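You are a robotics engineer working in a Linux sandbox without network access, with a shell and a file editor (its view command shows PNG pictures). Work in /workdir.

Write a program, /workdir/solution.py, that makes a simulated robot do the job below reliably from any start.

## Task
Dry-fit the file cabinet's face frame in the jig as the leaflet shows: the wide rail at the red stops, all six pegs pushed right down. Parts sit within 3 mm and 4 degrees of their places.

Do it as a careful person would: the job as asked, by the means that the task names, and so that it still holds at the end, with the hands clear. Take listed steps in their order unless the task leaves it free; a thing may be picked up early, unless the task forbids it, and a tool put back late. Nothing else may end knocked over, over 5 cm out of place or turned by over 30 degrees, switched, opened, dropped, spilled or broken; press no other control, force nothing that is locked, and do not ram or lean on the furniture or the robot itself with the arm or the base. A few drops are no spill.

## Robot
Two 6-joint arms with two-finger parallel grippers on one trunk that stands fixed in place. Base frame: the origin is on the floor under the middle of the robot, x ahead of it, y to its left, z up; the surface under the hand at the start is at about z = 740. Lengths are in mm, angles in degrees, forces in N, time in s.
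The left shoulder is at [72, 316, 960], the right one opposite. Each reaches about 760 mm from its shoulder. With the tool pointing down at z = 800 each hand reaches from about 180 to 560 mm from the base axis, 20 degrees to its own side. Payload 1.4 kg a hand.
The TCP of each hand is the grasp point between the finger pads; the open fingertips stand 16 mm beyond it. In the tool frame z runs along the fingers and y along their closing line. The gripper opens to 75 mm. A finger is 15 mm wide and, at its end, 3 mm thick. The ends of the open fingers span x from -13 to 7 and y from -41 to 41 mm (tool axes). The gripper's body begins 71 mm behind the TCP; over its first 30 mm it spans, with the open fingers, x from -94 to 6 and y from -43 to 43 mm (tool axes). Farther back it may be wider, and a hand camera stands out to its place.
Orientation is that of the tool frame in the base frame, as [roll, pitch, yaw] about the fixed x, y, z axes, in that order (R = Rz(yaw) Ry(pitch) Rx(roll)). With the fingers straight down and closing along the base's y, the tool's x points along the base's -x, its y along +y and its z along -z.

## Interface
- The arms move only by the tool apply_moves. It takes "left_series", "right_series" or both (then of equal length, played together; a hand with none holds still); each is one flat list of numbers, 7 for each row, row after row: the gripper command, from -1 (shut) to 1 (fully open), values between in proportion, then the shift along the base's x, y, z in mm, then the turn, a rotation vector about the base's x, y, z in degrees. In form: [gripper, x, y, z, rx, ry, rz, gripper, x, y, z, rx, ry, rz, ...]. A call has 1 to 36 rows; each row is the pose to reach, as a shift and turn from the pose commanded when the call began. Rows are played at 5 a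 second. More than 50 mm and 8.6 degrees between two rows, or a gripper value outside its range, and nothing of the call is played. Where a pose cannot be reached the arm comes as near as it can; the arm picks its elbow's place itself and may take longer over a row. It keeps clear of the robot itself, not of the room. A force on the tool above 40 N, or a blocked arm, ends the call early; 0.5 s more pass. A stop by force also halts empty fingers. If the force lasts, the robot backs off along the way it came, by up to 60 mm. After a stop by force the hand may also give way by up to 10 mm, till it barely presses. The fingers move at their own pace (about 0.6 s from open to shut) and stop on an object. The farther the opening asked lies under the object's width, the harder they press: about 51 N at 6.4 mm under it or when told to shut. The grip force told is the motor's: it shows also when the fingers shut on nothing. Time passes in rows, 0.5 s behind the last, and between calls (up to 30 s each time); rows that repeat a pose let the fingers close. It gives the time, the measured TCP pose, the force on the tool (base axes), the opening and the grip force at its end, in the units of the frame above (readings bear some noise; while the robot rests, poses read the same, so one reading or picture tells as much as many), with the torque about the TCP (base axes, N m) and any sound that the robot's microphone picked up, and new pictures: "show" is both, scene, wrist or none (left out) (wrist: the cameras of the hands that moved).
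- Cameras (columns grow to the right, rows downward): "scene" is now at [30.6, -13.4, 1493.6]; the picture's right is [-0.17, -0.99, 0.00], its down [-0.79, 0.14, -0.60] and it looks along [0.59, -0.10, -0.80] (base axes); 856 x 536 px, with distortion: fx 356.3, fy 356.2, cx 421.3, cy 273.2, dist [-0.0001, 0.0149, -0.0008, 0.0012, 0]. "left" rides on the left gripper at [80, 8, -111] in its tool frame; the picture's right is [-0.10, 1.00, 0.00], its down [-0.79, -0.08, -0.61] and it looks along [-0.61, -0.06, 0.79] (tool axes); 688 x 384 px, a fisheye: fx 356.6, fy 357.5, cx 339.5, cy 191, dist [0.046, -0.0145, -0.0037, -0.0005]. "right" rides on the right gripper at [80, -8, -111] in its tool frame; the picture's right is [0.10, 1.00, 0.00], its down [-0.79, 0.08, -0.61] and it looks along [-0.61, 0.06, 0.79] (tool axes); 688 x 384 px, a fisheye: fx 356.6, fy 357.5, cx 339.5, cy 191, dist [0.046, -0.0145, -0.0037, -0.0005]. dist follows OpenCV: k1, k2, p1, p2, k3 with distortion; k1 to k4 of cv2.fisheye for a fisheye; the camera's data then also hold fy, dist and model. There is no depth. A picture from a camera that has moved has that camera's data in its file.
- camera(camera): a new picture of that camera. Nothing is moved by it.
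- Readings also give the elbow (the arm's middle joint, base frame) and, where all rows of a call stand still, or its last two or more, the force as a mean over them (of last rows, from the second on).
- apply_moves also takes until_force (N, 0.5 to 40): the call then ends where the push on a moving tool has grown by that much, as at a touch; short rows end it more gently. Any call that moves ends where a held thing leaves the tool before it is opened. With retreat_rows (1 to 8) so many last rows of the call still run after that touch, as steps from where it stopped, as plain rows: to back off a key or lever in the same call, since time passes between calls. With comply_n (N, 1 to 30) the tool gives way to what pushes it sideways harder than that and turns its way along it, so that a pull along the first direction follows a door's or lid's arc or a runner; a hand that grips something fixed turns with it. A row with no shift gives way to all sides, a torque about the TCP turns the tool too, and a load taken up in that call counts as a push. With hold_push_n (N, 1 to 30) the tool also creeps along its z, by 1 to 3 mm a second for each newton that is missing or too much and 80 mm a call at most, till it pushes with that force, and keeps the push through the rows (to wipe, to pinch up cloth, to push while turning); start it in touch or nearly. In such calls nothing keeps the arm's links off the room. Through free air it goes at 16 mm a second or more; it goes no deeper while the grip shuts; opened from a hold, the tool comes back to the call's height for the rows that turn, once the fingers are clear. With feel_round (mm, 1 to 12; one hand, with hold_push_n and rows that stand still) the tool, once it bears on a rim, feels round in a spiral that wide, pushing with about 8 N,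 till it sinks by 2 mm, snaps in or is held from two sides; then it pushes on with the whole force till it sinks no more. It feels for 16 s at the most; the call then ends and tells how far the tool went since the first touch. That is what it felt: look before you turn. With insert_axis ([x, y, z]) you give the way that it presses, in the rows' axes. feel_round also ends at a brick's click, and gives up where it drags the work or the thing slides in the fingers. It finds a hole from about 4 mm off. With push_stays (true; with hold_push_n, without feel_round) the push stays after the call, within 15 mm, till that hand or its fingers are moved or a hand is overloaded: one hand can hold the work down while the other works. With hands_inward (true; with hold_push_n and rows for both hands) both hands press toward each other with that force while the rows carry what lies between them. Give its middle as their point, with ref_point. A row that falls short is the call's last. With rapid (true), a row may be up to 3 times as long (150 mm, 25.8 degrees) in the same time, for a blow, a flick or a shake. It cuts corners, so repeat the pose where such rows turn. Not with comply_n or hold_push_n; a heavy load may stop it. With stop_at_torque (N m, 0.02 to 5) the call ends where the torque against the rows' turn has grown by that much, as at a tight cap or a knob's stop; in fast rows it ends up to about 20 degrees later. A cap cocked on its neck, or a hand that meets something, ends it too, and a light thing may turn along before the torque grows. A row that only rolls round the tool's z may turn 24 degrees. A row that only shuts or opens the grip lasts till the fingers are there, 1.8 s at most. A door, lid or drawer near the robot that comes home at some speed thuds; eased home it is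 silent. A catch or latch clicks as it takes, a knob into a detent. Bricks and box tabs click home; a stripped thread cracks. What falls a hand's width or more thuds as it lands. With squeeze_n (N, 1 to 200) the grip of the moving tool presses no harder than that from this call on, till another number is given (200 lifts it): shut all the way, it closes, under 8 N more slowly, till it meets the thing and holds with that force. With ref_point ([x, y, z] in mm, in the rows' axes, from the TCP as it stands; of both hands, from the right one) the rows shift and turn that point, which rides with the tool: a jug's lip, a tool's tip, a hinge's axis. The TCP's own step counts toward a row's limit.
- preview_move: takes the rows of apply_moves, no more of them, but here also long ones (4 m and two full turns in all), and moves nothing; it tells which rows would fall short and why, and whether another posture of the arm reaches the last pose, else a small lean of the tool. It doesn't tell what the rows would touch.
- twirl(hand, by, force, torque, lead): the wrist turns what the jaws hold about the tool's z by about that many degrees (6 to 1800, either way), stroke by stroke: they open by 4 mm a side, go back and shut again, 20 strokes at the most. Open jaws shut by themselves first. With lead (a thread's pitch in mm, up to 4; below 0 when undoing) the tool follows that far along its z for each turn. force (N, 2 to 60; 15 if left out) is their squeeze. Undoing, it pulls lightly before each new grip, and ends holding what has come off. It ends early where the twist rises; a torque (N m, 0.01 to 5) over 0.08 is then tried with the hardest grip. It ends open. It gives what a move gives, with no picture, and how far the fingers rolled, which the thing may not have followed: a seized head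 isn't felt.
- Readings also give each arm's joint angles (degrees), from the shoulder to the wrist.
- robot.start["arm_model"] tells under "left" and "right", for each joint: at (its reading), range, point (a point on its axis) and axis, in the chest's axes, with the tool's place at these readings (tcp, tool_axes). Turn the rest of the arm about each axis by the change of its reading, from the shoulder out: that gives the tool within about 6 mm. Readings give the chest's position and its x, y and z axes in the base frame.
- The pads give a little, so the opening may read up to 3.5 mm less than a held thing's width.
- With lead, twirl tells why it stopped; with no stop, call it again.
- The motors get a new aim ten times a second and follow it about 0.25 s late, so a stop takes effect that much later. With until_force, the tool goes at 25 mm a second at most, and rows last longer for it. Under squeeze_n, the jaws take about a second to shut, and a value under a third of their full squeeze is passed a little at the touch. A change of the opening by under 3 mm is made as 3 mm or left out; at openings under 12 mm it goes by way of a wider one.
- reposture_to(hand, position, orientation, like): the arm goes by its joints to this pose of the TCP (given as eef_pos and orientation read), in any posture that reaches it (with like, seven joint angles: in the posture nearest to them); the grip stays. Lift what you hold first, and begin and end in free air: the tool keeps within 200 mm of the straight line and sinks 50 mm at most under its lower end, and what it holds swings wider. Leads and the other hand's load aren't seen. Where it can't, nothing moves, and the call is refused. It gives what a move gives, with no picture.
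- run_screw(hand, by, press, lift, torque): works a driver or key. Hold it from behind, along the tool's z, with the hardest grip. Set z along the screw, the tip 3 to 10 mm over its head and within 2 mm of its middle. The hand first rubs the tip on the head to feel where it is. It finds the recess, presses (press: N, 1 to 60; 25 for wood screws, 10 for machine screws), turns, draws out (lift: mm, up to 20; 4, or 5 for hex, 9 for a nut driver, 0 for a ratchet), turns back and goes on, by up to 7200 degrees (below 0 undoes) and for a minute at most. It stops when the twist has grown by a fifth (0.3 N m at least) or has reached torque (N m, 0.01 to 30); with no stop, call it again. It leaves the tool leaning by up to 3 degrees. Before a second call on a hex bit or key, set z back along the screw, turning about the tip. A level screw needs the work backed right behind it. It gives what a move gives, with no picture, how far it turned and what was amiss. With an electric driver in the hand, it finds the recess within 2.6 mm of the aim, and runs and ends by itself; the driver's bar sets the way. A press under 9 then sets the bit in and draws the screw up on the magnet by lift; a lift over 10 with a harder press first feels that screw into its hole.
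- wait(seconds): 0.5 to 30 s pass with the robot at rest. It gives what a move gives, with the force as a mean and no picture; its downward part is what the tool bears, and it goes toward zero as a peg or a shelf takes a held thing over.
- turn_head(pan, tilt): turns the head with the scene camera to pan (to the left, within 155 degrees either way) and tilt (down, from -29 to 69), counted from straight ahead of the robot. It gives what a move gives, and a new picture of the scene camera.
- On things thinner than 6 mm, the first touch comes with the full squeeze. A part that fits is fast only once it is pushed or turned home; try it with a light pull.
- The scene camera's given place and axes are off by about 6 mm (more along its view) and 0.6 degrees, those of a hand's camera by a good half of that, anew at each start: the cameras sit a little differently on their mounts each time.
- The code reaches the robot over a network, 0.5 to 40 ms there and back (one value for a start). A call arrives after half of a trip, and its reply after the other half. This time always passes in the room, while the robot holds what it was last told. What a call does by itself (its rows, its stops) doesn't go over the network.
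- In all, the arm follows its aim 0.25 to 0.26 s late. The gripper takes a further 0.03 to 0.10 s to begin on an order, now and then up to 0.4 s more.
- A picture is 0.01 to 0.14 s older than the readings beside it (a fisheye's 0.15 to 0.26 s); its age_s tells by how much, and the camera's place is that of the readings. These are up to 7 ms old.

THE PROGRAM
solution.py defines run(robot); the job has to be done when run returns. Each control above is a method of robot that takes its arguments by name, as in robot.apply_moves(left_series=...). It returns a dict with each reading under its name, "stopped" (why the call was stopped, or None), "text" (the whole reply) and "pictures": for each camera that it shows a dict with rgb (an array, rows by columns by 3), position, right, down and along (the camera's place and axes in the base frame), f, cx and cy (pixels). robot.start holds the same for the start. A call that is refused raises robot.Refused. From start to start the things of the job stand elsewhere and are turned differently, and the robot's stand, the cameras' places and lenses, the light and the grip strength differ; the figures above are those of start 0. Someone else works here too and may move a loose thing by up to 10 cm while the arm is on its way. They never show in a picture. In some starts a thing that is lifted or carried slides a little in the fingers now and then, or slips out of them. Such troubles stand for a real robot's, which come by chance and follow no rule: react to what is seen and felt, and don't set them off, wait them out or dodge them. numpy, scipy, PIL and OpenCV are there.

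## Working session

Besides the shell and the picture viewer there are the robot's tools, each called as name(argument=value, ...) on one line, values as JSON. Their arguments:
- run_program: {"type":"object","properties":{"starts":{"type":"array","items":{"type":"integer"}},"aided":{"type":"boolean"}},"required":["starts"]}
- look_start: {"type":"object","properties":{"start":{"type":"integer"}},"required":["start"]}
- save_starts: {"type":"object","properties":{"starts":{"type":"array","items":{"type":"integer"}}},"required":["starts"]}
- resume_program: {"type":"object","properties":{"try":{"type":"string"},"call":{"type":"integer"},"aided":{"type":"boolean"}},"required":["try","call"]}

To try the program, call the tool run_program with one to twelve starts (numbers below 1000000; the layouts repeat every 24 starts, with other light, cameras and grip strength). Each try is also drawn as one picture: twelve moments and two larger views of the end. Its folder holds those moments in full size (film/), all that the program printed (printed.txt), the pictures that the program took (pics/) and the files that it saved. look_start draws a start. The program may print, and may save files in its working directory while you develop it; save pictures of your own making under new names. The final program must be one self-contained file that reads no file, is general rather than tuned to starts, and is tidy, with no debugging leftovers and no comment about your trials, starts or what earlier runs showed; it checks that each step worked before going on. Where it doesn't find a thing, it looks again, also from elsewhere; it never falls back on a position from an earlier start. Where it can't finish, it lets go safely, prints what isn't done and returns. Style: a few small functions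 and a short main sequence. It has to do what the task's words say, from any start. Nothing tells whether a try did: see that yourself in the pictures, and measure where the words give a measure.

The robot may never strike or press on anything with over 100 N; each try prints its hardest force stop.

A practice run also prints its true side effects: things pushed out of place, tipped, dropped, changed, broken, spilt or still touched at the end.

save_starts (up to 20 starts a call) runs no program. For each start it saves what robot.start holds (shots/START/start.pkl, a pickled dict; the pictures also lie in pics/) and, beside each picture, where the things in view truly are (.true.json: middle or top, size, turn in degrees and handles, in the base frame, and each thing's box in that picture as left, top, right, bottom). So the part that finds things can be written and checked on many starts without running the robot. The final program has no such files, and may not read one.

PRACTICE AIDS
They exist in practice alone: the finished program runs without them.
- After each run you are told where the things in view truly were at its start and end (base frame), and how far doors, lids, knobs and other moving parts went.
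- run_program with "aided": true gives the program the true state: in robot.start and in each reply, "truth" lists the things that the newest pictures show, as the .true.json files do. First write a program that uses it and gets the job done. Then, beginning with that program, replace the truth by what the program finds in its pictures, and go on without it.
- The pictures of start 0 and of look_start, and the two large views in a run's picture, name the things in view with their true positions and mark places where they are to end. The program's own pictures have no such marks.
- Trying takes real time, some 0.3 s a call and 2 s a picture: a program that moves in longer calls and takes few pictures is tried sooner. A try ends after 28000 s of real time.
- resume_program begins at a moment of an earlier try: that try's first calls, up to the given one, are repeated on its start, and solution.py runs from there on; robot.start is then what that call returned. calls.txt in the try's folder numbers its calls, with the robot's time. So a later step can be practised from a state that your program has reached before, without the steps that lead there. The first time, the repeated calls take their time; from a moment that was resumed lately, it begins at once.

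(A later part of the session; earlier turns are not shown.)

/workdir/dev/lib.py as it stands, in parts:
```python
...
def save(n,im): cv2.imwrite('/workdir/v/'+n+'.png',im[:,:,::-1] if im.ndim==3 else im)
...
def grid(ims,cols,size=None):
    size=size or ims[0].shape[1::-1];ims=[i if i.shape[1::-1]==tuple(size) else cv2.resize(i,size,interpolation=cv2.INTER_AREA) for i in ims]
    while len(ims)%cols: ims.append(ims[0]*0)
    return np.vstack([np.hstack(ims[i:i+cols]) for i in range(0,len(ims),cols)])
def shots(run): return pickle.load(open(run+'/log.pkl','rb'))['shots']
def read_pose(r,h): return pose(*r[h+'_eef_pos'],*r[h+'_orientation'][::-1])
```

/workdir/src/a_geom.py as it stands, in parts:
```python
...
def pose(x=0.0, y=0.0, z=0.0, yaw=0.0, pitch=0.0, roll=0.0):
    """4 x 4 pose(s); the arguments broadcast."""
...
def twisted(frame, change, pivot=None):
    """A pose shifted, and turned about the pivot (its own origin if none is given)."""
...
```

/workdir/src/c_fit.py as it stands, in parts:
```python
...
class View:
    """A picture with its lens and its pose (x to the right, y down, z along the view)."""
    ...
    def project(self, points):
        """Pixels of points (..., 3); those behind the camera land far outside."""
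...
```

```bash
cd /workdir; cat src/a_geom.py src/b_shapes.py
```

```text
"""Dry-fit the face frame in its jig: two stiles, the wide rail, two narrow rails, six pegs.

The known shapes are fitted to the edges in the pictures. That places the parts, and it tells
where each hand truly is, which the soft joints do not. Lengths in mm, angles in degrees.
"""
import itertools

import cv2
import numpy as np
from scipy.ndimage import gaussian_filter1d
from scipy.spatial.transform import Rotation

TABLE = 740.0
SIDE = {"left": 1, "right": -1}
UP = np.array([0.0, 0.0, 1.0])
inv, norm = np.linalg.inv, np.linalg.norm


class Trouble(Exception):
    """A step did not go as expected."""


# ---------------------------------------------------------------- poses and kinematics

def pose(x=0.0, y=0.0, z=0.0, yaw=0.0, pitch=0.0, roll=0.0):
    """4 x 4 pose(s); the arguments broadcast."""
    x, y, z, *angles = np.broadcast_arrays(x, y, z, roll, pitch, yaw)
    turn = Rotation.from_euler("xyz", np.stack(angles, -1).reshape(-1, 3), degrees=True)
    out = np.zeros(x.shape + (4, 4))
    out[..., :3, :3] = turn.as_matrix().reshape(x.shape + (3, 3))
    out[..., :, 3] = np.stack([x, y, z, np.ones(x.shape)], -1)
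    return out


def apply(frame, points):
    """Points (n, 3) of a frame, or of a stack of frames, in the outer axes."""
    return np.asarray(points, float) @ np.swapaxes(frame[..., :3, :3], -1, -2) + frame[..., None, :3, 3]


def twist(start, end):
    """Shift and rotation vector that lead from one pose to another."""
    turn = Rotation.from_matrix(end[..., :3, :3] @ np.swapaxes(start[..., :3, :3], -1, -2))
    return np.concatenate([end[..., :3, 3] - start[..., :3, 3], turn.as_rotvec(degrees=True)], -1)


def twisted(frame, change, pivot=None):
    """A pose shifted, and turned about the pivot (its own origin if none is given)."""
    pivot = frame[:3, 3] if pivot is None else pivot
    move = np.eye(4)
    move[:3, :3] = Rotation.from_rotvec(change[3:], degrees=True).as_matrix()
    move[:3, 3] = pivot + change[:3] - move[:3, :3] @ pivot
    return move @ frame


def yaw_of(frame):
    return np.degrees(np.arctan2(frame[..., 1, 0], frame[..., 0, 0]))


def tool_pose(x=0.0, y=0.0, z=0.0, heading=0.0, tilt=0.0):
    """Fingers down and swung by tilt toward the heading, which is where the hand's camera looks."""
    return pose(x, y, z, heading, 180.0 - np.asarray(tilt))


def joint_angles(side, tool):
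    """Joint angles (..., 6) of an arm for tool poses, and the stretch from shoulder to wrist."""
    wrist = apply(tool, [[-44, 0, -166.3]])[..., 0, :] - [60, 300 * side, 960]
    bearing = np.arctan2(wrist[..., 1], wrist[..., 0])
    cos, sin = np.cos(bearing)[..., None], np.sin(bearing)[..., None]
    out = cos * tool[..., 0, :3] + sin * tool[..., 1, :3]
    across = cos * tool[..., 1, :3] - sin * tool[..., 0, :3]
    pitch = np.arctan2(out[..., 2], tool[..., 2, 2]) % (2 * np.pi)
    r = np.hypot(wrist[..., 0], wrist[..., 1]) - 20 - 74.05 * np.sin(pitch)
    z = wrist[..., 2] - 74.05 * np.cos(pitch)
    upper, fore, stretch = 264, np.hypot(245, 60), np.hypot(r, z)
    bend = np.arccos(np.clip((stretch ** 2 - upper ** 2 - fore ** 2) / (2 * upper * fore), -1, 1))
    shoulder = np.arctan2(r, z) - np.arctan2(fore * np.sin(bend), upper + fore * np.cos(bend))
    elbow = bend + np.arctan2(60, 245)
    q = [-side * bearing, shoulder, elbow, pitch - shoulder - elbow,
         np.pi / 2 + side * np.arcsin(np.clip(across[..., 2], -1, 1)),
         -side * np.arctan2(across[..., 0], across[..., 1])]
    return np.degrees(np.stack(q, -1)), stretch


def joint_frames(side, q):
    """The frame behind each of the six joints, and that of the TCP."""
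    links = [pose(60, 300 * side, 960, yaw=-side * q[0]), pose(20, pitch=q[1]), pose(z=264, pitch=q[2]),
             pose(-60, 0, 245, pitch=q[3]), pose(z=74.05, roll=side * (90 - q[4])), pose(yaw=-side * q[5]),
             pose(44, 0, 166.3)]
    return list(itertools.accumulate(links, np.matmul))


def jacobian(side, q):
    """The twist of the tool for one degree of each joint."""
    *frames, tool = joint_frames(side, q)
    signs, columns = (-side, 1, 1, 1, -side, -side), (2, 1, 1, 1, 0, 2)
    axes = [sign * frame[:3, k] for frame, sign, k in zip(frames, signs, columns)]
    return np.array([[*np.radians(np.cross(axis, tool[:3, 3] - frame[:3, 3])), *axis]
                     for axis, frame in zip(axes, frames)]).T


# ---------------------------------------------------------------- shapes

BOARD, STOP, THICK = 12.5, 7.0, 19.0
LAP = THICK / 2
PEG_RADIUS, PEG_LENGTH = 6.0, 40.0
STILE_X = 181.0
STILE_STEPS = (-245, -233.6, -182.4, 81.2, 120.4, 194.5, 233.7, 245)
RAIL_Y = (208.0, -100.8, -214.1)


def line(start, end, spacing=6.0):
    """Samples of a straight edge: rows of point and step along it."""
    start, end = np.array(start, float), np.array(end, float)
    count = max(2, round(norm(end - start) / spacing))
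    share = (np.arange(count) + 1.0) / (count + 1)
    return np.c_[start + share[:, None] * (end - start), np.tile((end - start) / count, (count, 1))]


def ring(x, y, z, radius, start=0.0, span=360.0, count=14):
    """Samples of a level circle or arc."""
    angle = np.radians(start + span * (np.arange(count) + 0.5) / count)
    cos, sin, step = np.cos(angle), np.sin(angle), radius * np.radians(span) / count
    return np.c_[x + radius * cos, y + radius * sin, np.full(count, z), -step * sin, step * cos, 0 * cos]


def outline(x0, x1, y0, y1, z, spacing=6.0):
    corners = [(x0, y0, z), (x1, y0, z), (x1, y1, z), (x0, y1, z)]
    return [line(corners[k - 1], corners[k], spacing) for k in range(4)]


class Body:
    """A rigid thing: boxes (x0, x1, y0, y1, z0, z1) that it fills and samples of its edges."""

    def __init__(self, name, boxes, edges, at=None):
        self.name, self.pose = name, at
        self.low, self.high = np.array(boxes, float)[:, 0::2], np.array(boxes, float)[:, 1::2]
        self.samples = np.vstack(edges)
        self.width = 2 * self.high[0, 1]

    def edges(self, eye):
        return self.samples

    def hides(self, eye, points):
        """Which of the points are hidden from the eye by this body."""
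        back = inv(self.pose)
        eye = apply(back, [eye])[0]
        way = apply(back, points) - eye + 1e-9
        first, second = (self.low[:, None] + 0.2 - eye) / way, (self.high[:, None] - 0.2 - eye) / way
        enter, leave = np.minimum(first, second).max(2), np.maximum(first, second).min(2)
        return ((enter < leave) & (enter < 1) & (leave > 0)).any(0)

    def distance(self, points):
        """How far the points (..., 3) are from this body; negative inside."""
        local = (points - self.pose[:3, 3]) @ self.pose[:3, :3]
        gaps = np.abs(local[..., None, :] - (self.low + self.high) / 2) - (self.high - self.low) / 2
        return (norm(np.maximum(gaps, 0), axis=-1) + np.minimum(gaps.max(-1), 0)).min(-1)


class Peg(Body):
    """A peg; its origin is its middle, its z its axis."""

    def __init__(self, at):
        half, side = PEG_LENGTH / 2, 0.7 * PEG_RADIUS
        super().__init__("peg", [(-side, side, -side, side, -half, half)], [np.zeros((0, 6))], at)
        self.width = 2 * PEG_RADIUS

    def edges(self, eye):
        x, y, z = apply(inv(self.pose), [eye])[0]
        half, bearing = PEG_LENGTH / 2, np.degrees(np.arctan2(y, x))
        edges = []
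        for sign in (1, -1):
            flank = np.radians(bearing) + sign * np.arccos(min(1, PEG_RADIUS / np.hypot(x, y)))
            u, v = PEG_RADIUS * np.cos(flank), PEG_RADIUS * np.sin(flank)
            edges.append(line((u, v, 1 - half), (u, v, half - 1), 2.0))
            faces_eye = sign * z > half
            edges.append(ring(0, 0, sign * (half - 0.5), PEG_RADIUS - 0.4, bearing - 70 + 180 * faces_eye, 140, 9))
        return np.vstack(edges)

    def distance(self, points):
        local = (points - self.pose[:3, 3]) @ self.pose[:3, :3]
        return np.maximum(np.hypot(local[..., 0], local[..., 1]) - PEG_RADIUS, np.abs(local[..., 2]) - PEG_LENGTH / 2)


def make_jig():
    """Origin on the board's top; the red stops are toward +y."""
    boxes = [(-221.3, 221.3, -271.5, 271.5, -BOARD, 0)]
    for sign in (1, -1):
        for x0, x1, spans in ((146, 161, ((123, 166.2), (-178.4, -135.2))), (201, 216, ((123, 166.2), (-178.4, -135.2))),
                              (151.4, 211, ((245.9, 267), (-267, -245.9)))):
            boxes += [(*sorted((sign * x0, sign * x1)), *span, 0, STOP) for span in spans]
    edges = [edge for k, box in enumerate(boxes) for z in box[4:] for edge in outline(*box[:4], z, 5 if k else 10)]
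    edges += [ring(x, y, 0, 3.5, count=8) for x in (100, -100) for y in (255.3, -255.3)]
    return Body("jig", boxes, edges)


def make_stile():
    """Origin under its middle; the wide notch is toward -x."""
    boxes, edges = [(-245, 245, -19, 19, 0, LAP)], outline(-245, 245, -19, 19, 0)
    for k, (x0, x1) in enumerate(itertools.pairwise(STILE_STEPS)):
        edges += outline(x0, x1, -19, 19, LAP if k % 2 else THICK)
        boxes += [] if k % 2 else [(x0, x1, -19, 19, 0, THICK)]
    return Body("stile", boxes, edges + [ring(-y, 0, LAP, 6.2) for y in RAIL_Y])


def make_rail(name, width):
    """Origin under its middle; its laps face down."""
    half, shoulder = width / 2, 161.4
    edges = outline(-200, 200, -half, half, THICK) + outline(-shoulder, shoulder, -half, half, 0)
    for sign in (1, -1):
        edges += outline(sign * shoulder, sign * 200, -half, half, LAP) + [ring(sign * STILE_X, 0, THICK, 6.15)]
    return Body(name, [(-200, 200, -half, half, LAP, THICK), (-shoulder, shoulder, -half, half, 0, THICK)], edges)


def make_bars():
    return [make_stile(), make_stile(), make_rail("wide rail", 50), make_rail("narrow rail", 38), make_rail("narrow rail", 38)]
```

```bash
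cd /workdir; cat src/c_fit.py dev/lib.py dev/exp.py
```

```text
# ---------------------------------------------------------------- fitting shapes to pictures

class View:
    """A picture with its lens and its pose (x to the right, y down, z along the view)."""

    def __init__(self, picture):
        self.rgb, self.fisheye = picture["rgb"], picture["model"] == "fisheye"
        self.tone = np.sqrt(self.rgb.astype(np.float32) + 8)
        self.focal, self.centre = np.array([picture["f"], picture["fy"]]), np.array([picture["cx"], picture["cy"]])
        self.lens = np.array(picture["dist"], float)
        self.pose = np.eye(4)
        self.pose[:3, :3] = Rotation.from_matrix(np.c_[picture["right"], picture["down"], picture["along"]]).as_matrix()
        self.pose[:3, 3] = picture["position"]
        self.clear = np.ones(self.rgb.shape[:2], np.float32)

    def project(self, points):
        """Pixels of points (..., 3); those behind the camera land far outside."""
        x, y, z = np.moveaxis((points - self.pose[:3, 3]) @ self.pose[:3, :3], -1, 0)
        k = self.lens
        if self.fisheye:
            off = np.hypot(x, y) + 1e-9
            angle = np.minimum(np.arctan2(off, z), 1.3)
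            scale = angle * np.polyval([*k[3::-1], 1], angle ** 2) / off
            return np.stack([x * scale, y * scale], -1) * self.focal + self.centre
        x, y = x / np.maximum(z, 1), y / np.maximum(z, 1)
        r2 = np.minimum(x * x + y * y, 9)
        scale = np.polyval([k[4], k[1], k[0], 1], r2) + 2 * (k[2] * y + k[3] * x)
        return np.stack([x * scale + k[3] * r2, y * scale + k[2] * r2], -1) * self.focal + self.centre

    def sees(self, points, bodies):
        """Which of the points (n, 3) show in the picture."""
        shown = sample(self.clear, self.project(points)[None])[0] > 0.99
        for body in bodies:
            shown[shown] = ~body.hides(self.pose[:3, 3], points[shown])
        return shown


def sample(image, pixels, how=cv2.INTER_LINEAR):
    """An image's values at pixels (rows, columns, 2); zero outside."""
    return cv2.remap(image, pixels.astype(np.float32), None, how)


class Slack:
    """Things that may lie off together: by basis @ x (a twist about the pivot), x unit normal."""

    def __init__(self, things, basis, pivot=None):
        self.things, self.basis = things, np.array(basis, float)
        self.pivot = things[0].pose[:3, 3].copy() if pivot is None else pivot
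        self.x, self.spread = np.zeros(self.basis.shape[1]), np.eye(self.basis.shape[1])

    def step(self, dx):
        self.x = self.x + dx
        for thing in self.things:
            thing.pose = twisted(thing.pose, self.basis @ dx, self.pivot)


def own_slack(thing, sigmas, frame=None):
    """Slack of one thing along and about its own axes, or those of a frame."""
    frame = thing.pose if frame is None else frame
    basis = np.kron(np.eye(2), frame[:3, :3]) * sigmas
    return Slack([thing], basis[:, np.nonzero(sigmas)[0]], frame[:3, 3].copy())


def edge_profiles(view, bodies, slacks, reach):
    """For each visible edge sample: the contrast across it up to reach pixels to each side, the
    pixels it moves by for each unknown, its weight, and the number of its body."""
    eye = view.pose[:3, 3]
    local = [body.edges(eye) for body in bodies]
    owner = np.repeat(np.arange(len(bodies)), [len(edges) for edges in local])
    points = np.vstack([apply(body.pose, edges[:, :3]) for body, edges in zip(bodies, local)])
    steps = np.vstack([edges[:, 3:] @ body.pose[:3, :3].T for body, edges in zip(bodies, local)])
    shown = view.sees(points, bodies)
    if not shown.any():
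        return np.zeros((0, 4 * reach + 1)), np.zeros((0, sum(len(s.x) for s in slacks))), np.zeros(0), owner[shown]
    points, steps, owner = points[shown], steps[shown], owner[shown]
    pixels = view.project(points)
    rates = (view.project(points[:, None] + 0.01 * np.eye(3)) - pixels[:, None]) * 100
    along = np.einsum("nk,nkp->np", steps, rates)
    length = norm(along, axis=1) + 1e-9
    along /= length[:, None]
    across = along[:, ::-1] * [-1, 1]
    track = pixels[:, None] + across[:, None] * np.arange(-reach - 2, reach + 2.1, 0.5)[:, None]
    tone = sum(sample(view.tone, track + k * along[:, None], cv2.INTER_CUBIC) for k in (-1.3, 0, 1.3)) / 3
    contrast = 2 * norm(gaussian_filter1d(tone, 1.3, 1, order=1), axis=2)
    usable = sample(view.clear, track) > 0.99
    contrast = contrast[:, 4:-4] * (usable[:, :-8] & usable[:, 8:])
    rate, columns = np.einsum("np,nkp->nk", across, rates), [np.zeros((len(points), 0))]
    for slack in slacks:
        sign = np.array([body in slack.things for body in bodies])[owner] - float(view in slack.things)
        columns.append(sign[:, None] * np.c_[rate, np.radians(np.cross(points - slack.pivot, rate))] @ slack.basis)
    return contrast, np.hstack(columns), np.minimum(1, length / 5), owner


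def all_profiles(views, bodies, slacks, reach):
    return [np.concatenate(part) for part in zip(*(edge_profiles(view, bodies, slacks, reach) for view in views))]


def nearest_edges(contrast, reach):
    """The offset in pixels of the best edge in each profile, and whether there is one."""
    offsets = np.arange(-reach, reach + 0.1, 0.5)
    peak = (contrast[:, 1:-1] >= contrast[:, :-2]) & (contrast[:, 1:-1] > contrast[:, 2:])
    best = (np.sqrt(contrast) * np.exp(-(offsets / reach) ** 2))[:, 1:-1] * peak
    k = best.argmax(1) + 1
    a, b, c = (contrast[np.arange(len(k)), k + d] for d in (-1, 0, 1))
    return offsets[k] + 0.25 * (a - c) / np.minimum(a - 2 * b + c, -1e-6), (b > 0.18) & peak.any(1)


def take_step(slacks, dx):
    for slack, part in zip(slacks, np.split(dx, np.cumsum([len(s.x) for s in slacks])[:-1])):
        slack.step(part)


def search(views, bodies, slacks, scale=1.0):
    """Coarse alignment: a cross-entropy search for the step that puts most samples on edges."""
    rng, reach = np.random.default_rng(0), 70
    contrast, rates, weight, _ = all_profiles(views, bodies, slacks, reach)
    x = np.concatenate([slack.x for slack in slacks])
    mean, spread = np.zeros(len(x)), np.eye(len(x)) * scale ** 2
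    strength, rows = np.tanh(np.maximum(contrast - 0.1, 0) / 0.4), np.arange(len(weight))
    for _ in range(12):
        blur = np.clip(0.4 * np.sqrt(np.einsum("nk,kl,nl->n", rates, spread, rates).sum() / (len(rows) + 1)), 0.8, 5)
        ridge = gaussian_filter1d(strength, 2 * blur, 1) - gaussian_filter1d(strength, 6 * blur, 1)
        tries = rng.multivariate_normal(mean, spread, 1000)
        index = np.clip(2 * (tries @ rates.T + reach) + 0.5, 0, 4 * reach).astype(int)
        score = ridge[rows, index] @ weight * blur - 0.25 * ((tries + x) ** 2).sum(1)
        best = tries[np.argsort(-score)[:40]]
        mean, spread = best.mean(0), 1.2 * np.atleast_2d(np.cov(best.T)) + 0.05 * spread
    take_step(slacks, mean)


def fit(views, bodies, slacks, coarse=1):
    """Move what has slack till the edges agree; returns the share of each body's edges that do."""
    for k in range(coarse):
        search(views, bodies, slacks, 1 / (1 + k))
    for reach in (5, 4, 3, 3):
        contrast, rates, weight, _ = all_profiles(views, bodies, slacks, reach)
        offset, found = nearest_edges(contrast, reach)
        x = np.concatenate([slack.x for slack in slacks])
        dx = np.zeros(len(x))
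        for _ in range(6):
            trust = weight * found / (1 + ((offset - rates @ dx) * 5 / reach) ** 2) ** 2
            spread = inv((rates.T * trust) @ rates + np.eye(len(x)))
            dx = spread @ (rates.T @ (trust * offset) - x)
        take_step(slacks, dx)
    ends = np.cumsum([len(slack.x) for slack in slacks])
    for slack, end in zip(slacks, ends):
        slack.spread = spread[end - len(slack.x):end, end - len(slack.x):end]
    return agreement(views, bodies)


def agreement(views, bodies):
    """For each body: the share of its visible edges that the pictures show, and how much is visible."""
    contrast, _, weight, owner = all_profiles(views, bodies, [], 3)
    offset, found = nearest_edges(contrast, 3)
    seen = np.bincount(owner, weight, len(bodies))
    hits = np.bincount(owner, weight * found * (np.abs(offset) < 1), len(bodies))
    return {body: (hit / max(total, 1), total) for body, hit, total in zip(bodies, hits, seen)}
import glob,pickle,sys,time,os
for f in sorted(glob.glob('/workdir/src/[a-z]_*.py')): exec(compile(open(f).read(),f,'exec'))
np.set_printoptions(precision=2,suppress=True,linewidth=170)
def save(n,im): cv2.imwrite('/workdir/v/'+n+'.png',im[:,:,::-1] if im.ndim==3 else im)
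def overlay(view,bodies,sc=1.,shade=True):
    im=view.rgb.copy()
    if shade: im=(im*(1,1,1)+(1-view.clear[...,None])*(0,0,50)).clip(0,255).astype(np.uint8)
    im=cv2.resize(im,None,fx=sc,fy=sc,interpolation=cv2.INTER_CUBIC)
    for b in bodies:
        P=apply(b.pose,b.edges(view.pose[:3,3])[:,:3]);P=P[view.sees(P,bodies)]
        for u in view.project(P): cv2.circle(im,tuple(np.int32(((u+.5)*sc-.5)*16)),10,(0,255,0),-1,cv2.LINE_AA,4)
    return im
def grid(ims,cols,size=None):
    size=size or ims[0].shape[1::-1];ims=[i if i.shape[1::-1]==tuple(size) else cv2.resize(i,size,interpolation=cv2.INTER_AREA) for i in ims]
    while len(ims)%cols: ims.append(ims[0]*0)
    return np.vstack([np.hstack(ims[i:i+cols]) for i in range(0,len(ims),cols)])
def shots(run): return pickle.load(open(run+'/log.pkl','rb'))['shots']
def read_pose(r,h): return pose(*r[h+'_eef_pos'],*r[h+'_orientation'][::-1])
import numpy as np,pickle,time
from kin import *
class Dev:
    def __init__(s,robot):
        s.r=robot; s.last=robot.start; s.log=[]; s.shots=[]
        s.cmd={h:s.pose(h) for h in SIDE}; s.grip={h:1. for h in SIDE}
    def pose(s,h): return np.array(s.last[h+'_eef_pos']),Rot.from_euler('xyz',s.last[h+'_orientation'],degrees=True).as_matrix()
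    def rec(s,r):
        s.last={**s.last,**r}; s.log.append({k:v for k,v in r.items() if k not in('pictures','text')}); return r
    def go(s,h,p=None,R=None,g=None,step=40,turn=8,hold=0,**kw):
        p0,R0=s.cmd[h]; p=p0 if p is None else np.array(p,float); R=R0 if R is None else R
        if g is not None: s.grip[h]=g
        w=Rot.from_matrix(R@R0.T).as_rotvec(degrees=True)
        n=int(max(1,np.ceil(np.linalg.norm(p-p0)/step),np.ceil(np.linalg.norm(w)/turn)))
        rows=[[s.grip[h],*((p-p0)*k/n),*(w*k/n)] for k in list(range(1,n+1))+[n]*hold]
        kw.setdefault('show','none')
        r=s.rec(s.r.apply_moves(**{h+'_series':[float(x) for x in np.ravel(rows)]},**kw))
        s.cmd[h]=(p,R)
        s.log[-1]['cmd']=(h,p,R)
        if r['stopped']: print('STOP',r['stopped'])
        return r
    def err(s,h):
        p,R=s.pose(h); return np.r_[p-s.cmd[h][0],Rot.from_matrix(R@s.cmd[h][1].T).as_rotvec(degrees=True)]
    def shot(s,c,tag=''):
        r=s.r.camera(camera=c); p=r['pictures'][c]
        s.shots.append(dict(cam=c,tag=tag,pic=p,read={k:v for k,v in s.last.items() if k not in('pictures','text','arm_model')},truth=r.get('truth'))); return p
    def dump(s): pickle.dump(dict(shots=s.shots,log=s.log),open('log.pkl','wb'))
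```

View /workdir/start0/pics/000_scene.png

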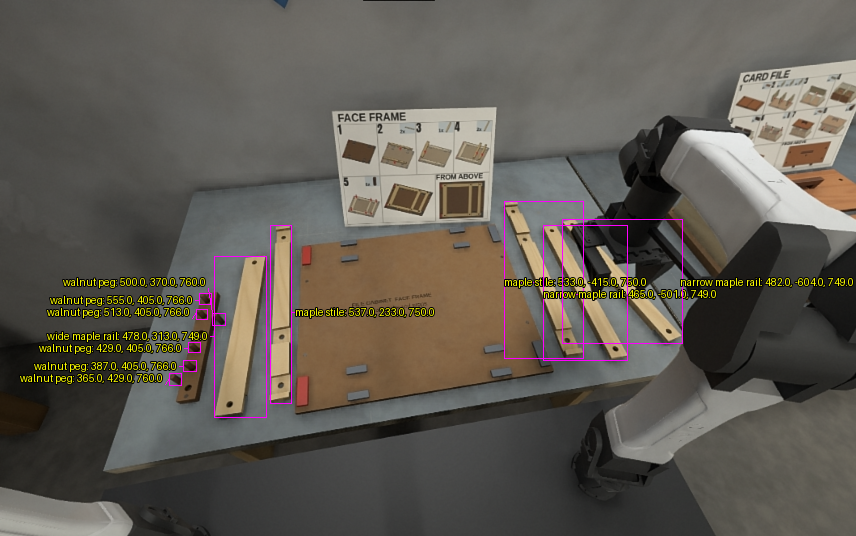

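```bash
cd /workdir; cat solution.py; python3 - <<'E'
import sys;sys.path.insert(0,'dev')
from lib import *
S=shots('runs/009_start0')
for t in S[0]['truth']: print(t)
print(S[0]['pic'].keys())
save('a',grid([s['pic']['rgb'] for s in S[1:]],3,(516,288)))
E
```

```text
import sys; sys.path.insert(0,'/workdir/dev')
from exp import *
def run(robot):
    D=Dev(robot)
    def jgo(h,p,R,g=None):
        q0=ik(h,*D.cmd[h])[0];q1=ik(h,np.array(p,float),R)[0];p0,R0=D.cmd[h]
        if g is not None: D.grip[h]=g
        n=int(max(3,np.abs(q1-q0).max()/3.6+1));rows=[]
        for k in range(1,n+1):
            a,B=fk(h,q0+(q1-q0)*k/n);rows+=[D.grip[h],*(a-p0),*Rot.from_matrix(B@R0.T).as_rotvec(degrees=True)]
        rows+=rows[-7:]
        D.rec(robot.apply_moves(**{h+'_series':[float(x) for x in rows]},show='none'));D.cmd[h]=(np.array(p,float),R)
    jgo('left',[130,540,1000],tool(70));jgo('right',[130,-540,1000],tool(-70))
    D.rec(robot.turn_head(pan=0,tilt=60));D.shot('scene')
    for p,a in (([230,500,900],(40,-10)),([380,500,900],(20,0)),([340,250,930],(-10,0)),([380,100,880],(-30,0))):
        jgo('left',p,tool(*a));D.shot('left')
    jgo('left',[380,100,880],tool(-30),g=-.5);D.shot('left')
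    jgo('left',[200,500,1000],tool(50))
    for p,a in (([340,-250,930],(10,0)),([380,-100,880],(30,0))):
        jgo('right',p,tool(*a));D.shot('right')
    D.dump()
{'name': 'maple stile', 'centre': [537.0, 233.0, 750.0], 'size': [490.0, 38.0, 19.0], 'yaw': -177.0, 'tilt': 0, 'foot_top_z': [740.0, 759.0]}
{'name': 'maple stile', 'centre': [533.0, -415.0, 750.0], 'size': [490.0, 38.0, 19.0], 'yaw': -2.0, 'tilt': 0, 'foot_top_z': [740.0, 759.0]}
{'name': 'wide maple rail', 'centre': [478.0, 313.0, 749.0], 'size': [50.0, 400.0, 19.0], 'yaw': -91.0, 'tilt': 0, 'foot_top_z': [740.0, 759.0]}
{'name': 'narrow maple rail', 'centre': [465.0, -501.0, 749.0], 'size': [38.0, 400.0, 19.0], 'yaw': -90.0, 'tilt': 0, 'foot_top_z': [740.0, 759.0]}
{'name': 'narrow maple rail', 'centre': [482.0, -604.0, 749.0], 'size': [38.0, 400.0, 19.0], 'yaw': -78.0, 'tilt': 0, 'foot_top_z': [740.0, 759.0]}
{'name': 'walnut peg', 'centre': [365.0, 429.0, 760.0], 'size': [12.0, 12.0, 40.0], 'yaw': 2.0, 'tilt': 0, 'foot_top_z': [740.0, 780.0]}
{'name': 'walnut peg', 'centre': [387.0, 405.0, 766.0], 'size': [12.0, 12.0, 40.0], 'yaw': -90.0, 'tilt': 0, 'foot_top_z': [746.0, 786.0]}
{'name': 'walnut peg', 'centre': [429.0, 405.0, 766.0], 'size': [12.0, 12.0, 40.0], 'yaw': -90.0, 'tilt': 0, 'foot_top_z': [746.0, 786.0]}
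{'name': 'walnut peg', 'centre': [500.0, 370.0, 760.0], 'size': [12.0, 12.0, 40.0], 'yaw': 24.0, 'tilt': 0, 'foot_top_z': [740.0, 780.0]}
{'name': 'walnut peg', 'centre': [513.0, 405.0, 766.0], 'size': [12.0, 12.0, 40.0], 'yaw': -90.0, 'tilt': 0, 'foot_top_z': [746.0, 786.0]}
{'name': 'walnut peg', 'centre': [555.0, 405.0, 766.0], 'size': [12.0, 12.0, 40.0], 'yaw': -90.0, 'tilt': 0, 'foot_top_z': [746.0, 786.0]}
dict_keys(['position', 'right', 'down', 'along', 'f', 'cx', 'cy', 'fy', 'dist', 'model', 'age_s', 'rgb'])
```

View /workdir/v/a.png

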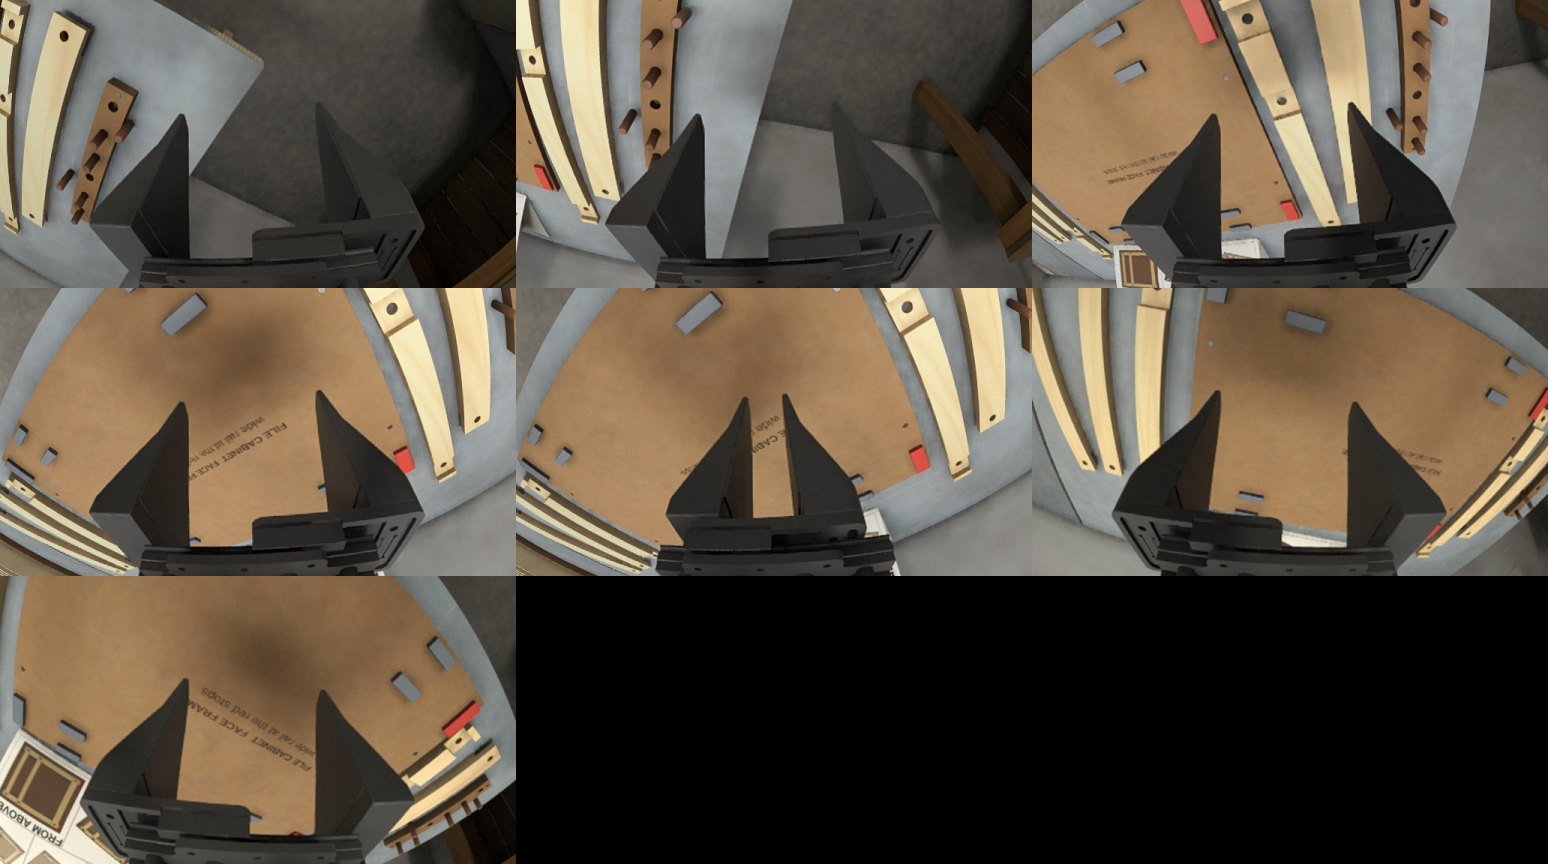

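```bash
cd /workdir; cat > /tmp/f1.py <<'E'
import sys;sys.path.insert(0,'/workdir/dev')
from lib import *
ims=[]
for st,k in ((0,4),(0,5),(0,7),(3,4),(3,5),(3,7)):
    S=shots(f'runs/009_start{st}');s=S[k];im=s['pic']['rgb']
    im=(255*(im/255.)**.6).astype(np.uint8)
    ims.append(cv2.resize(im[120:330,190:490],None,fx=2,fy=2,interpolation=cv2.INTER_CUBIC))
    h=s['cam'];v=View(s['pic']);print(s['read'][h+'_gripper_width'],(inv(read_pose(s['read'],h))@v.pose)[:3].ravel().round(3),v.focal,v.centre)
save('a',grid(ims,3))
E
python3 /tmp/f1.py
```

```text
75.0 [  -0.1    -0.79   -0.61   80.09    0.99   -0.08   -0.06    8.34    0.     -0.61    0.79 -111.23] [356.6 357.5] [339.5 191. ]
18.9 [  -0.1    -0.79   -0.61   80.32    0.99   -0.08   -0.06    8.49    0.     -0.61    0.79 -111.4 ] [356.6 357.5] [339.5 191. ]
75.0 [   0.1    -0.79   -0.61   79.79    0.99    0.08    0.06   -7.83   -0.     -0.61    0.79 -111.05] [356.6 357.5] [339.5 191. ]
75.0 [  -0.1    -0.79   -0.61   80.27    0.99   -0.08   -0.06    7.97   -0.     -0.61    0.79 -111.05] [356.6 357.5] [339.5 191. ]
18.3 [  -0.1    -0.79   -0.61   80.27    0.99   -0.07   -0.06    7.97   -0.     -0.61    0.79 -111.05] [356.6 357.5] [339.5 191. ]
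75.0 [   0.1    -0.79   -0.61   80.      0.99    0.08    0.06   -7.04   -0.     -0.61    0.79 -111.16] [356.6 357.5] [339.5 191. ]
```

View /workdir/v/a.png

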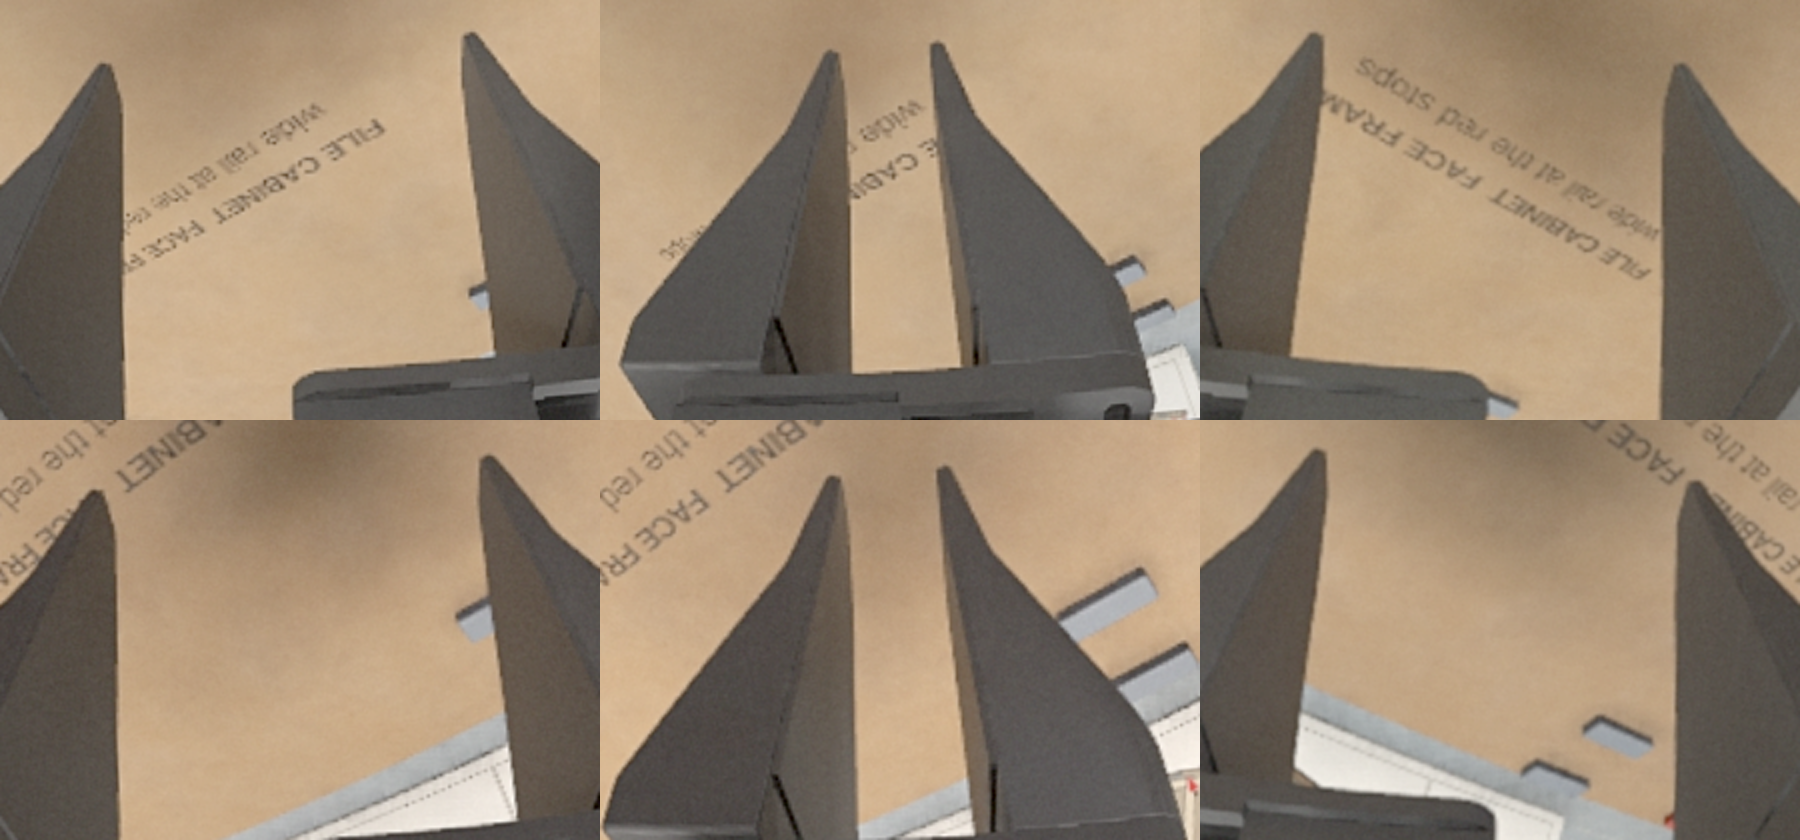

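```bash
cd /workdir; cat > /tmp/f2.py <<'E'
import sys;sys.path.insert(0,'/workdir/dev')
from lib import *
from scipy.optimize import least_squares
from scipy.ndimage import map_coordinates,distance_transform_edt as edt
data=[];keys=[]
for st in (0,2,3,5,6,7,8,9,10,11):
    S=shots(f'runs/009_start{st}')
    for k in (4,5,7):
        s=S[k];h=s['cam'];v=View(s['pic']);v.pose=inv(read_pose(s['read'],h))@v.pose
        g=cv2.resize(v.tone[100:320,150:530,0],None,fx=3,fy=3,interpolation=cv2.INTER_CUBIC)
        bg=np.median(g[:90,400:700]);m=g<(bg+np.percentile(g,10))/2+.4
        sd=(edt(~m)-edt(m)+np.where(m,.5,-.5))/3
        if (st,h) not in keys: keys.append((st,h))
        data.append((v,v.pose.copy(),sd,s['read'][h+'_gripper_width'],keys.index((st,h))))
def seg(a,b,n): t=(np.arange(n)+.5)[:,None]/n; return np.array(a)*(1-t)+np.array(b)*t
def pts(p,w):
    y0,xt,x1,z1,x2,t0,t1,zk,t2,xn=p
    P=np.vstack([seg((x1,y0,z1),(x2,y0,-30),8),seg((xt,y0,16),(x1,y0,z1),4),seg((xn,y0+.8,16),(xn,y0+t0-.8,16),2),seg((xn,y0+t0,15),(6,y0+t1,zk),8),seg((6,y0+t1,zk),(6,y0+t2,-45),8)])
    P=P+[0,w/2,0];return np.vstack([P,P*[1,-1,1]])
p0=np.array([0,-6,-13,8,-45,3,7,-10,19,6.])
def res(x):
    r=[(x[:10]-p0)/3]
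    for v,T,sd,w,k in data:
        v.pose=twisted(T,x[10+6*k:16+6*k]);u=(v.project(pts(x[:10],w))-[150,100]+.5)*3-.5
        r.append(map_coordinates(sd,u.T[::-1],order=1,mode='nearest')/.4)
    r.append((x[10:].reshape(-1,6)/[2,2,2,.25,.25,.25]).ravel());return np.concatenate(r)
x=np.r_[p0,np.zeros(6*len(keys))]
for fs in (8,1.5): x=least_squares(res,x,loss='soft_l1',f_scale=fs,diff_step=None,max_nfev=25,x_scale=1).x
print(x[:10]);o=x[10:].reshape(-1,6);print(o);print(o.mean(0),o.std(0))
r=res(x)[10:10+60*len(data)].reshape(len(data),-1)*.4;print(np.median(r,0),np.median(abs(r)))
E
time python3 /tmp/f2.py
```

```text
[  0.91  -5.07 -15.85   4.89 -38.04   2.66   6.47 -14.2   19.41   4.12]
[[ 0.31  2.08 -5.33 -0.05 -0.21 -0.18]
 [ 1.31 -0.72 -4.75 -0.28 -0.29 -0.06]
 [ 0.02  3.84 -3.14 -0.34 -0.11 -0.14]
 [-1.2  -1.51 -2.33 -0.11 -0.26 -0.05]
 [-4.95  0.73  3.86 -0.26  0.09  0.19]
 [-2.91 -1.89 -1.13  0.11  0.03  0.13]
 [ 1.69 -3.31 -6.21 -0.35 -0.33 -0.15]
 [ 0.94 -3.45  1.53  0.02  0.02  0.4 ]
 [ 3.53 -0.95 -5.41 -0.4  -0.21  0.08]
 [ 1.25  1.5  -3.02  0.57 -0.09 -0.34]
 [-1.52  1.67  0.15 -0.17  0.16  0.17]
 [-0.07 -1.35 -6.08  0.16 -0.06  0.38]
 [-0.24 -3.37 -4.05  0.03  0.12  0.38]
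 [ 3.36 -1.7  -4.25 -0.21 -0.02 -0.23]
 [-1.71  4.65  0.18 -0.2  -0.05  0.64]
 [-6.78  1.7   1.97  0.02  0.06 -0.2 ]
 [-1.17  1.27 -0.7  -0.12 -0.07 -0.11]
 [ 2.8  -0.1  -5.6  -0.25 -0.17 -0.16]
 [-4.72 -2.57  0.78 -0.58  0.01 -0.33]
 [-1.55 -1.89  2.42 -0.01  0.01 -0.34]]
[-0.58 -0.27 -2.06 -0.12 -0.07  0.  ] [2.68 2.3  3.09 0.24 0.14 0.27]
[-0.08 -0.26 -0.08  0.02  0.1   0.26  0.28  0.37  0.07  0.    0.03  0.26  0.18 -0.09  0.1   0.11  0.03  0.03 -0.04 -0.07 -0.03 -0.07  0.05  0.07 -0.05 -0.01  0.02 -0.1
 -0.03 -0.1  -0.21 -0.3  -0.13  0.03  0.03  0.16  0.41  0.37 -0.03 -0.14  0.07  0.05  0.28 -0.1   0.12  0.04 -0.03 -0.01 -0.02  0.08  0.05 -0.04  0.08  0.   -0.01  0.01
  0.04 -0.03  0.05 -0.03] 0.24017945081966607
real	0m22.196s
user	0m26.945s
sys	0m0.390s
```

```bash
cd /workdir; python3 - <<'E'
s=open('/tmp/f2.py').read()
s=s.replace("p0=np.array([0,-6,-13,8,-45,3,7,-10,19,6.])","p0=np.array([0.9,-5,-15,6,-38,2.7,6.4,-13,19,6.,6,16])")
s=s.replace("t2,xn=p","t2,xn,xk,zt=p").replace("(6,y0","(xk,y0").replace(",16)",",zt)").replace("t0,15)","t0,zt-1)")
s=s.replace("x[:10]","x[:12]").replace("x[10+6*k:16+6*k]","x[12+6*k:18+6*k]").replace("x[10:]","x[12:]").replace("[10:10+60","[12:12+60")
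s=s.replace("[2,2,2,.25,.25,.25]).ravel());","[2.5,2,2.5,.25,.25,.25]).ravel());r.append(x[12:].reshape(-1,6).mean(0)/[.3,.3,.3,.03,.03,.03]);")
open('/tmp/f2.py','w').write(s)
E
python3 /tmp/f2.py | grep -v '^ \[' 
```

```text
[  0.84  -5.87 -16.09   0.77 -35.82   2.19   6.81 -16.51  18.82   6.05   6.31  11.58]
[[ 1.01  2.3  -7.67  0.03 -0.24 -0.13]
[-0.03 -0.19 -4.47 -0.1  -0.01  0.02] [2.68 2.41 3.16 0.23 0.15 0.26]
[-0.02 -0.24 -0.02  0.11  0.01  0.34  0.21  0.35 -0.19 -0.08 -0.12  0.02  0.02 -0.14 -0.08  0.02  0.02  0.04 -0.03  0.03  0.05  0.02 -0.05  0.   -0.05 -0.06  0.01 -0.
 -0.01 -0.04 -0.18 -0.12 -0.05  0.08  0.11  0.17  0.33  0.47 -0.24 -0.08 -0.03 -0.01  0.07 -0.07  0.03  0.02  0.03  0.06  0.14  0.11  0.1   0.02 -0.07 -0.09 -0.02 -0.02
  0.02  0.09  0.07  0.1 ] 0.20742177068388734
```

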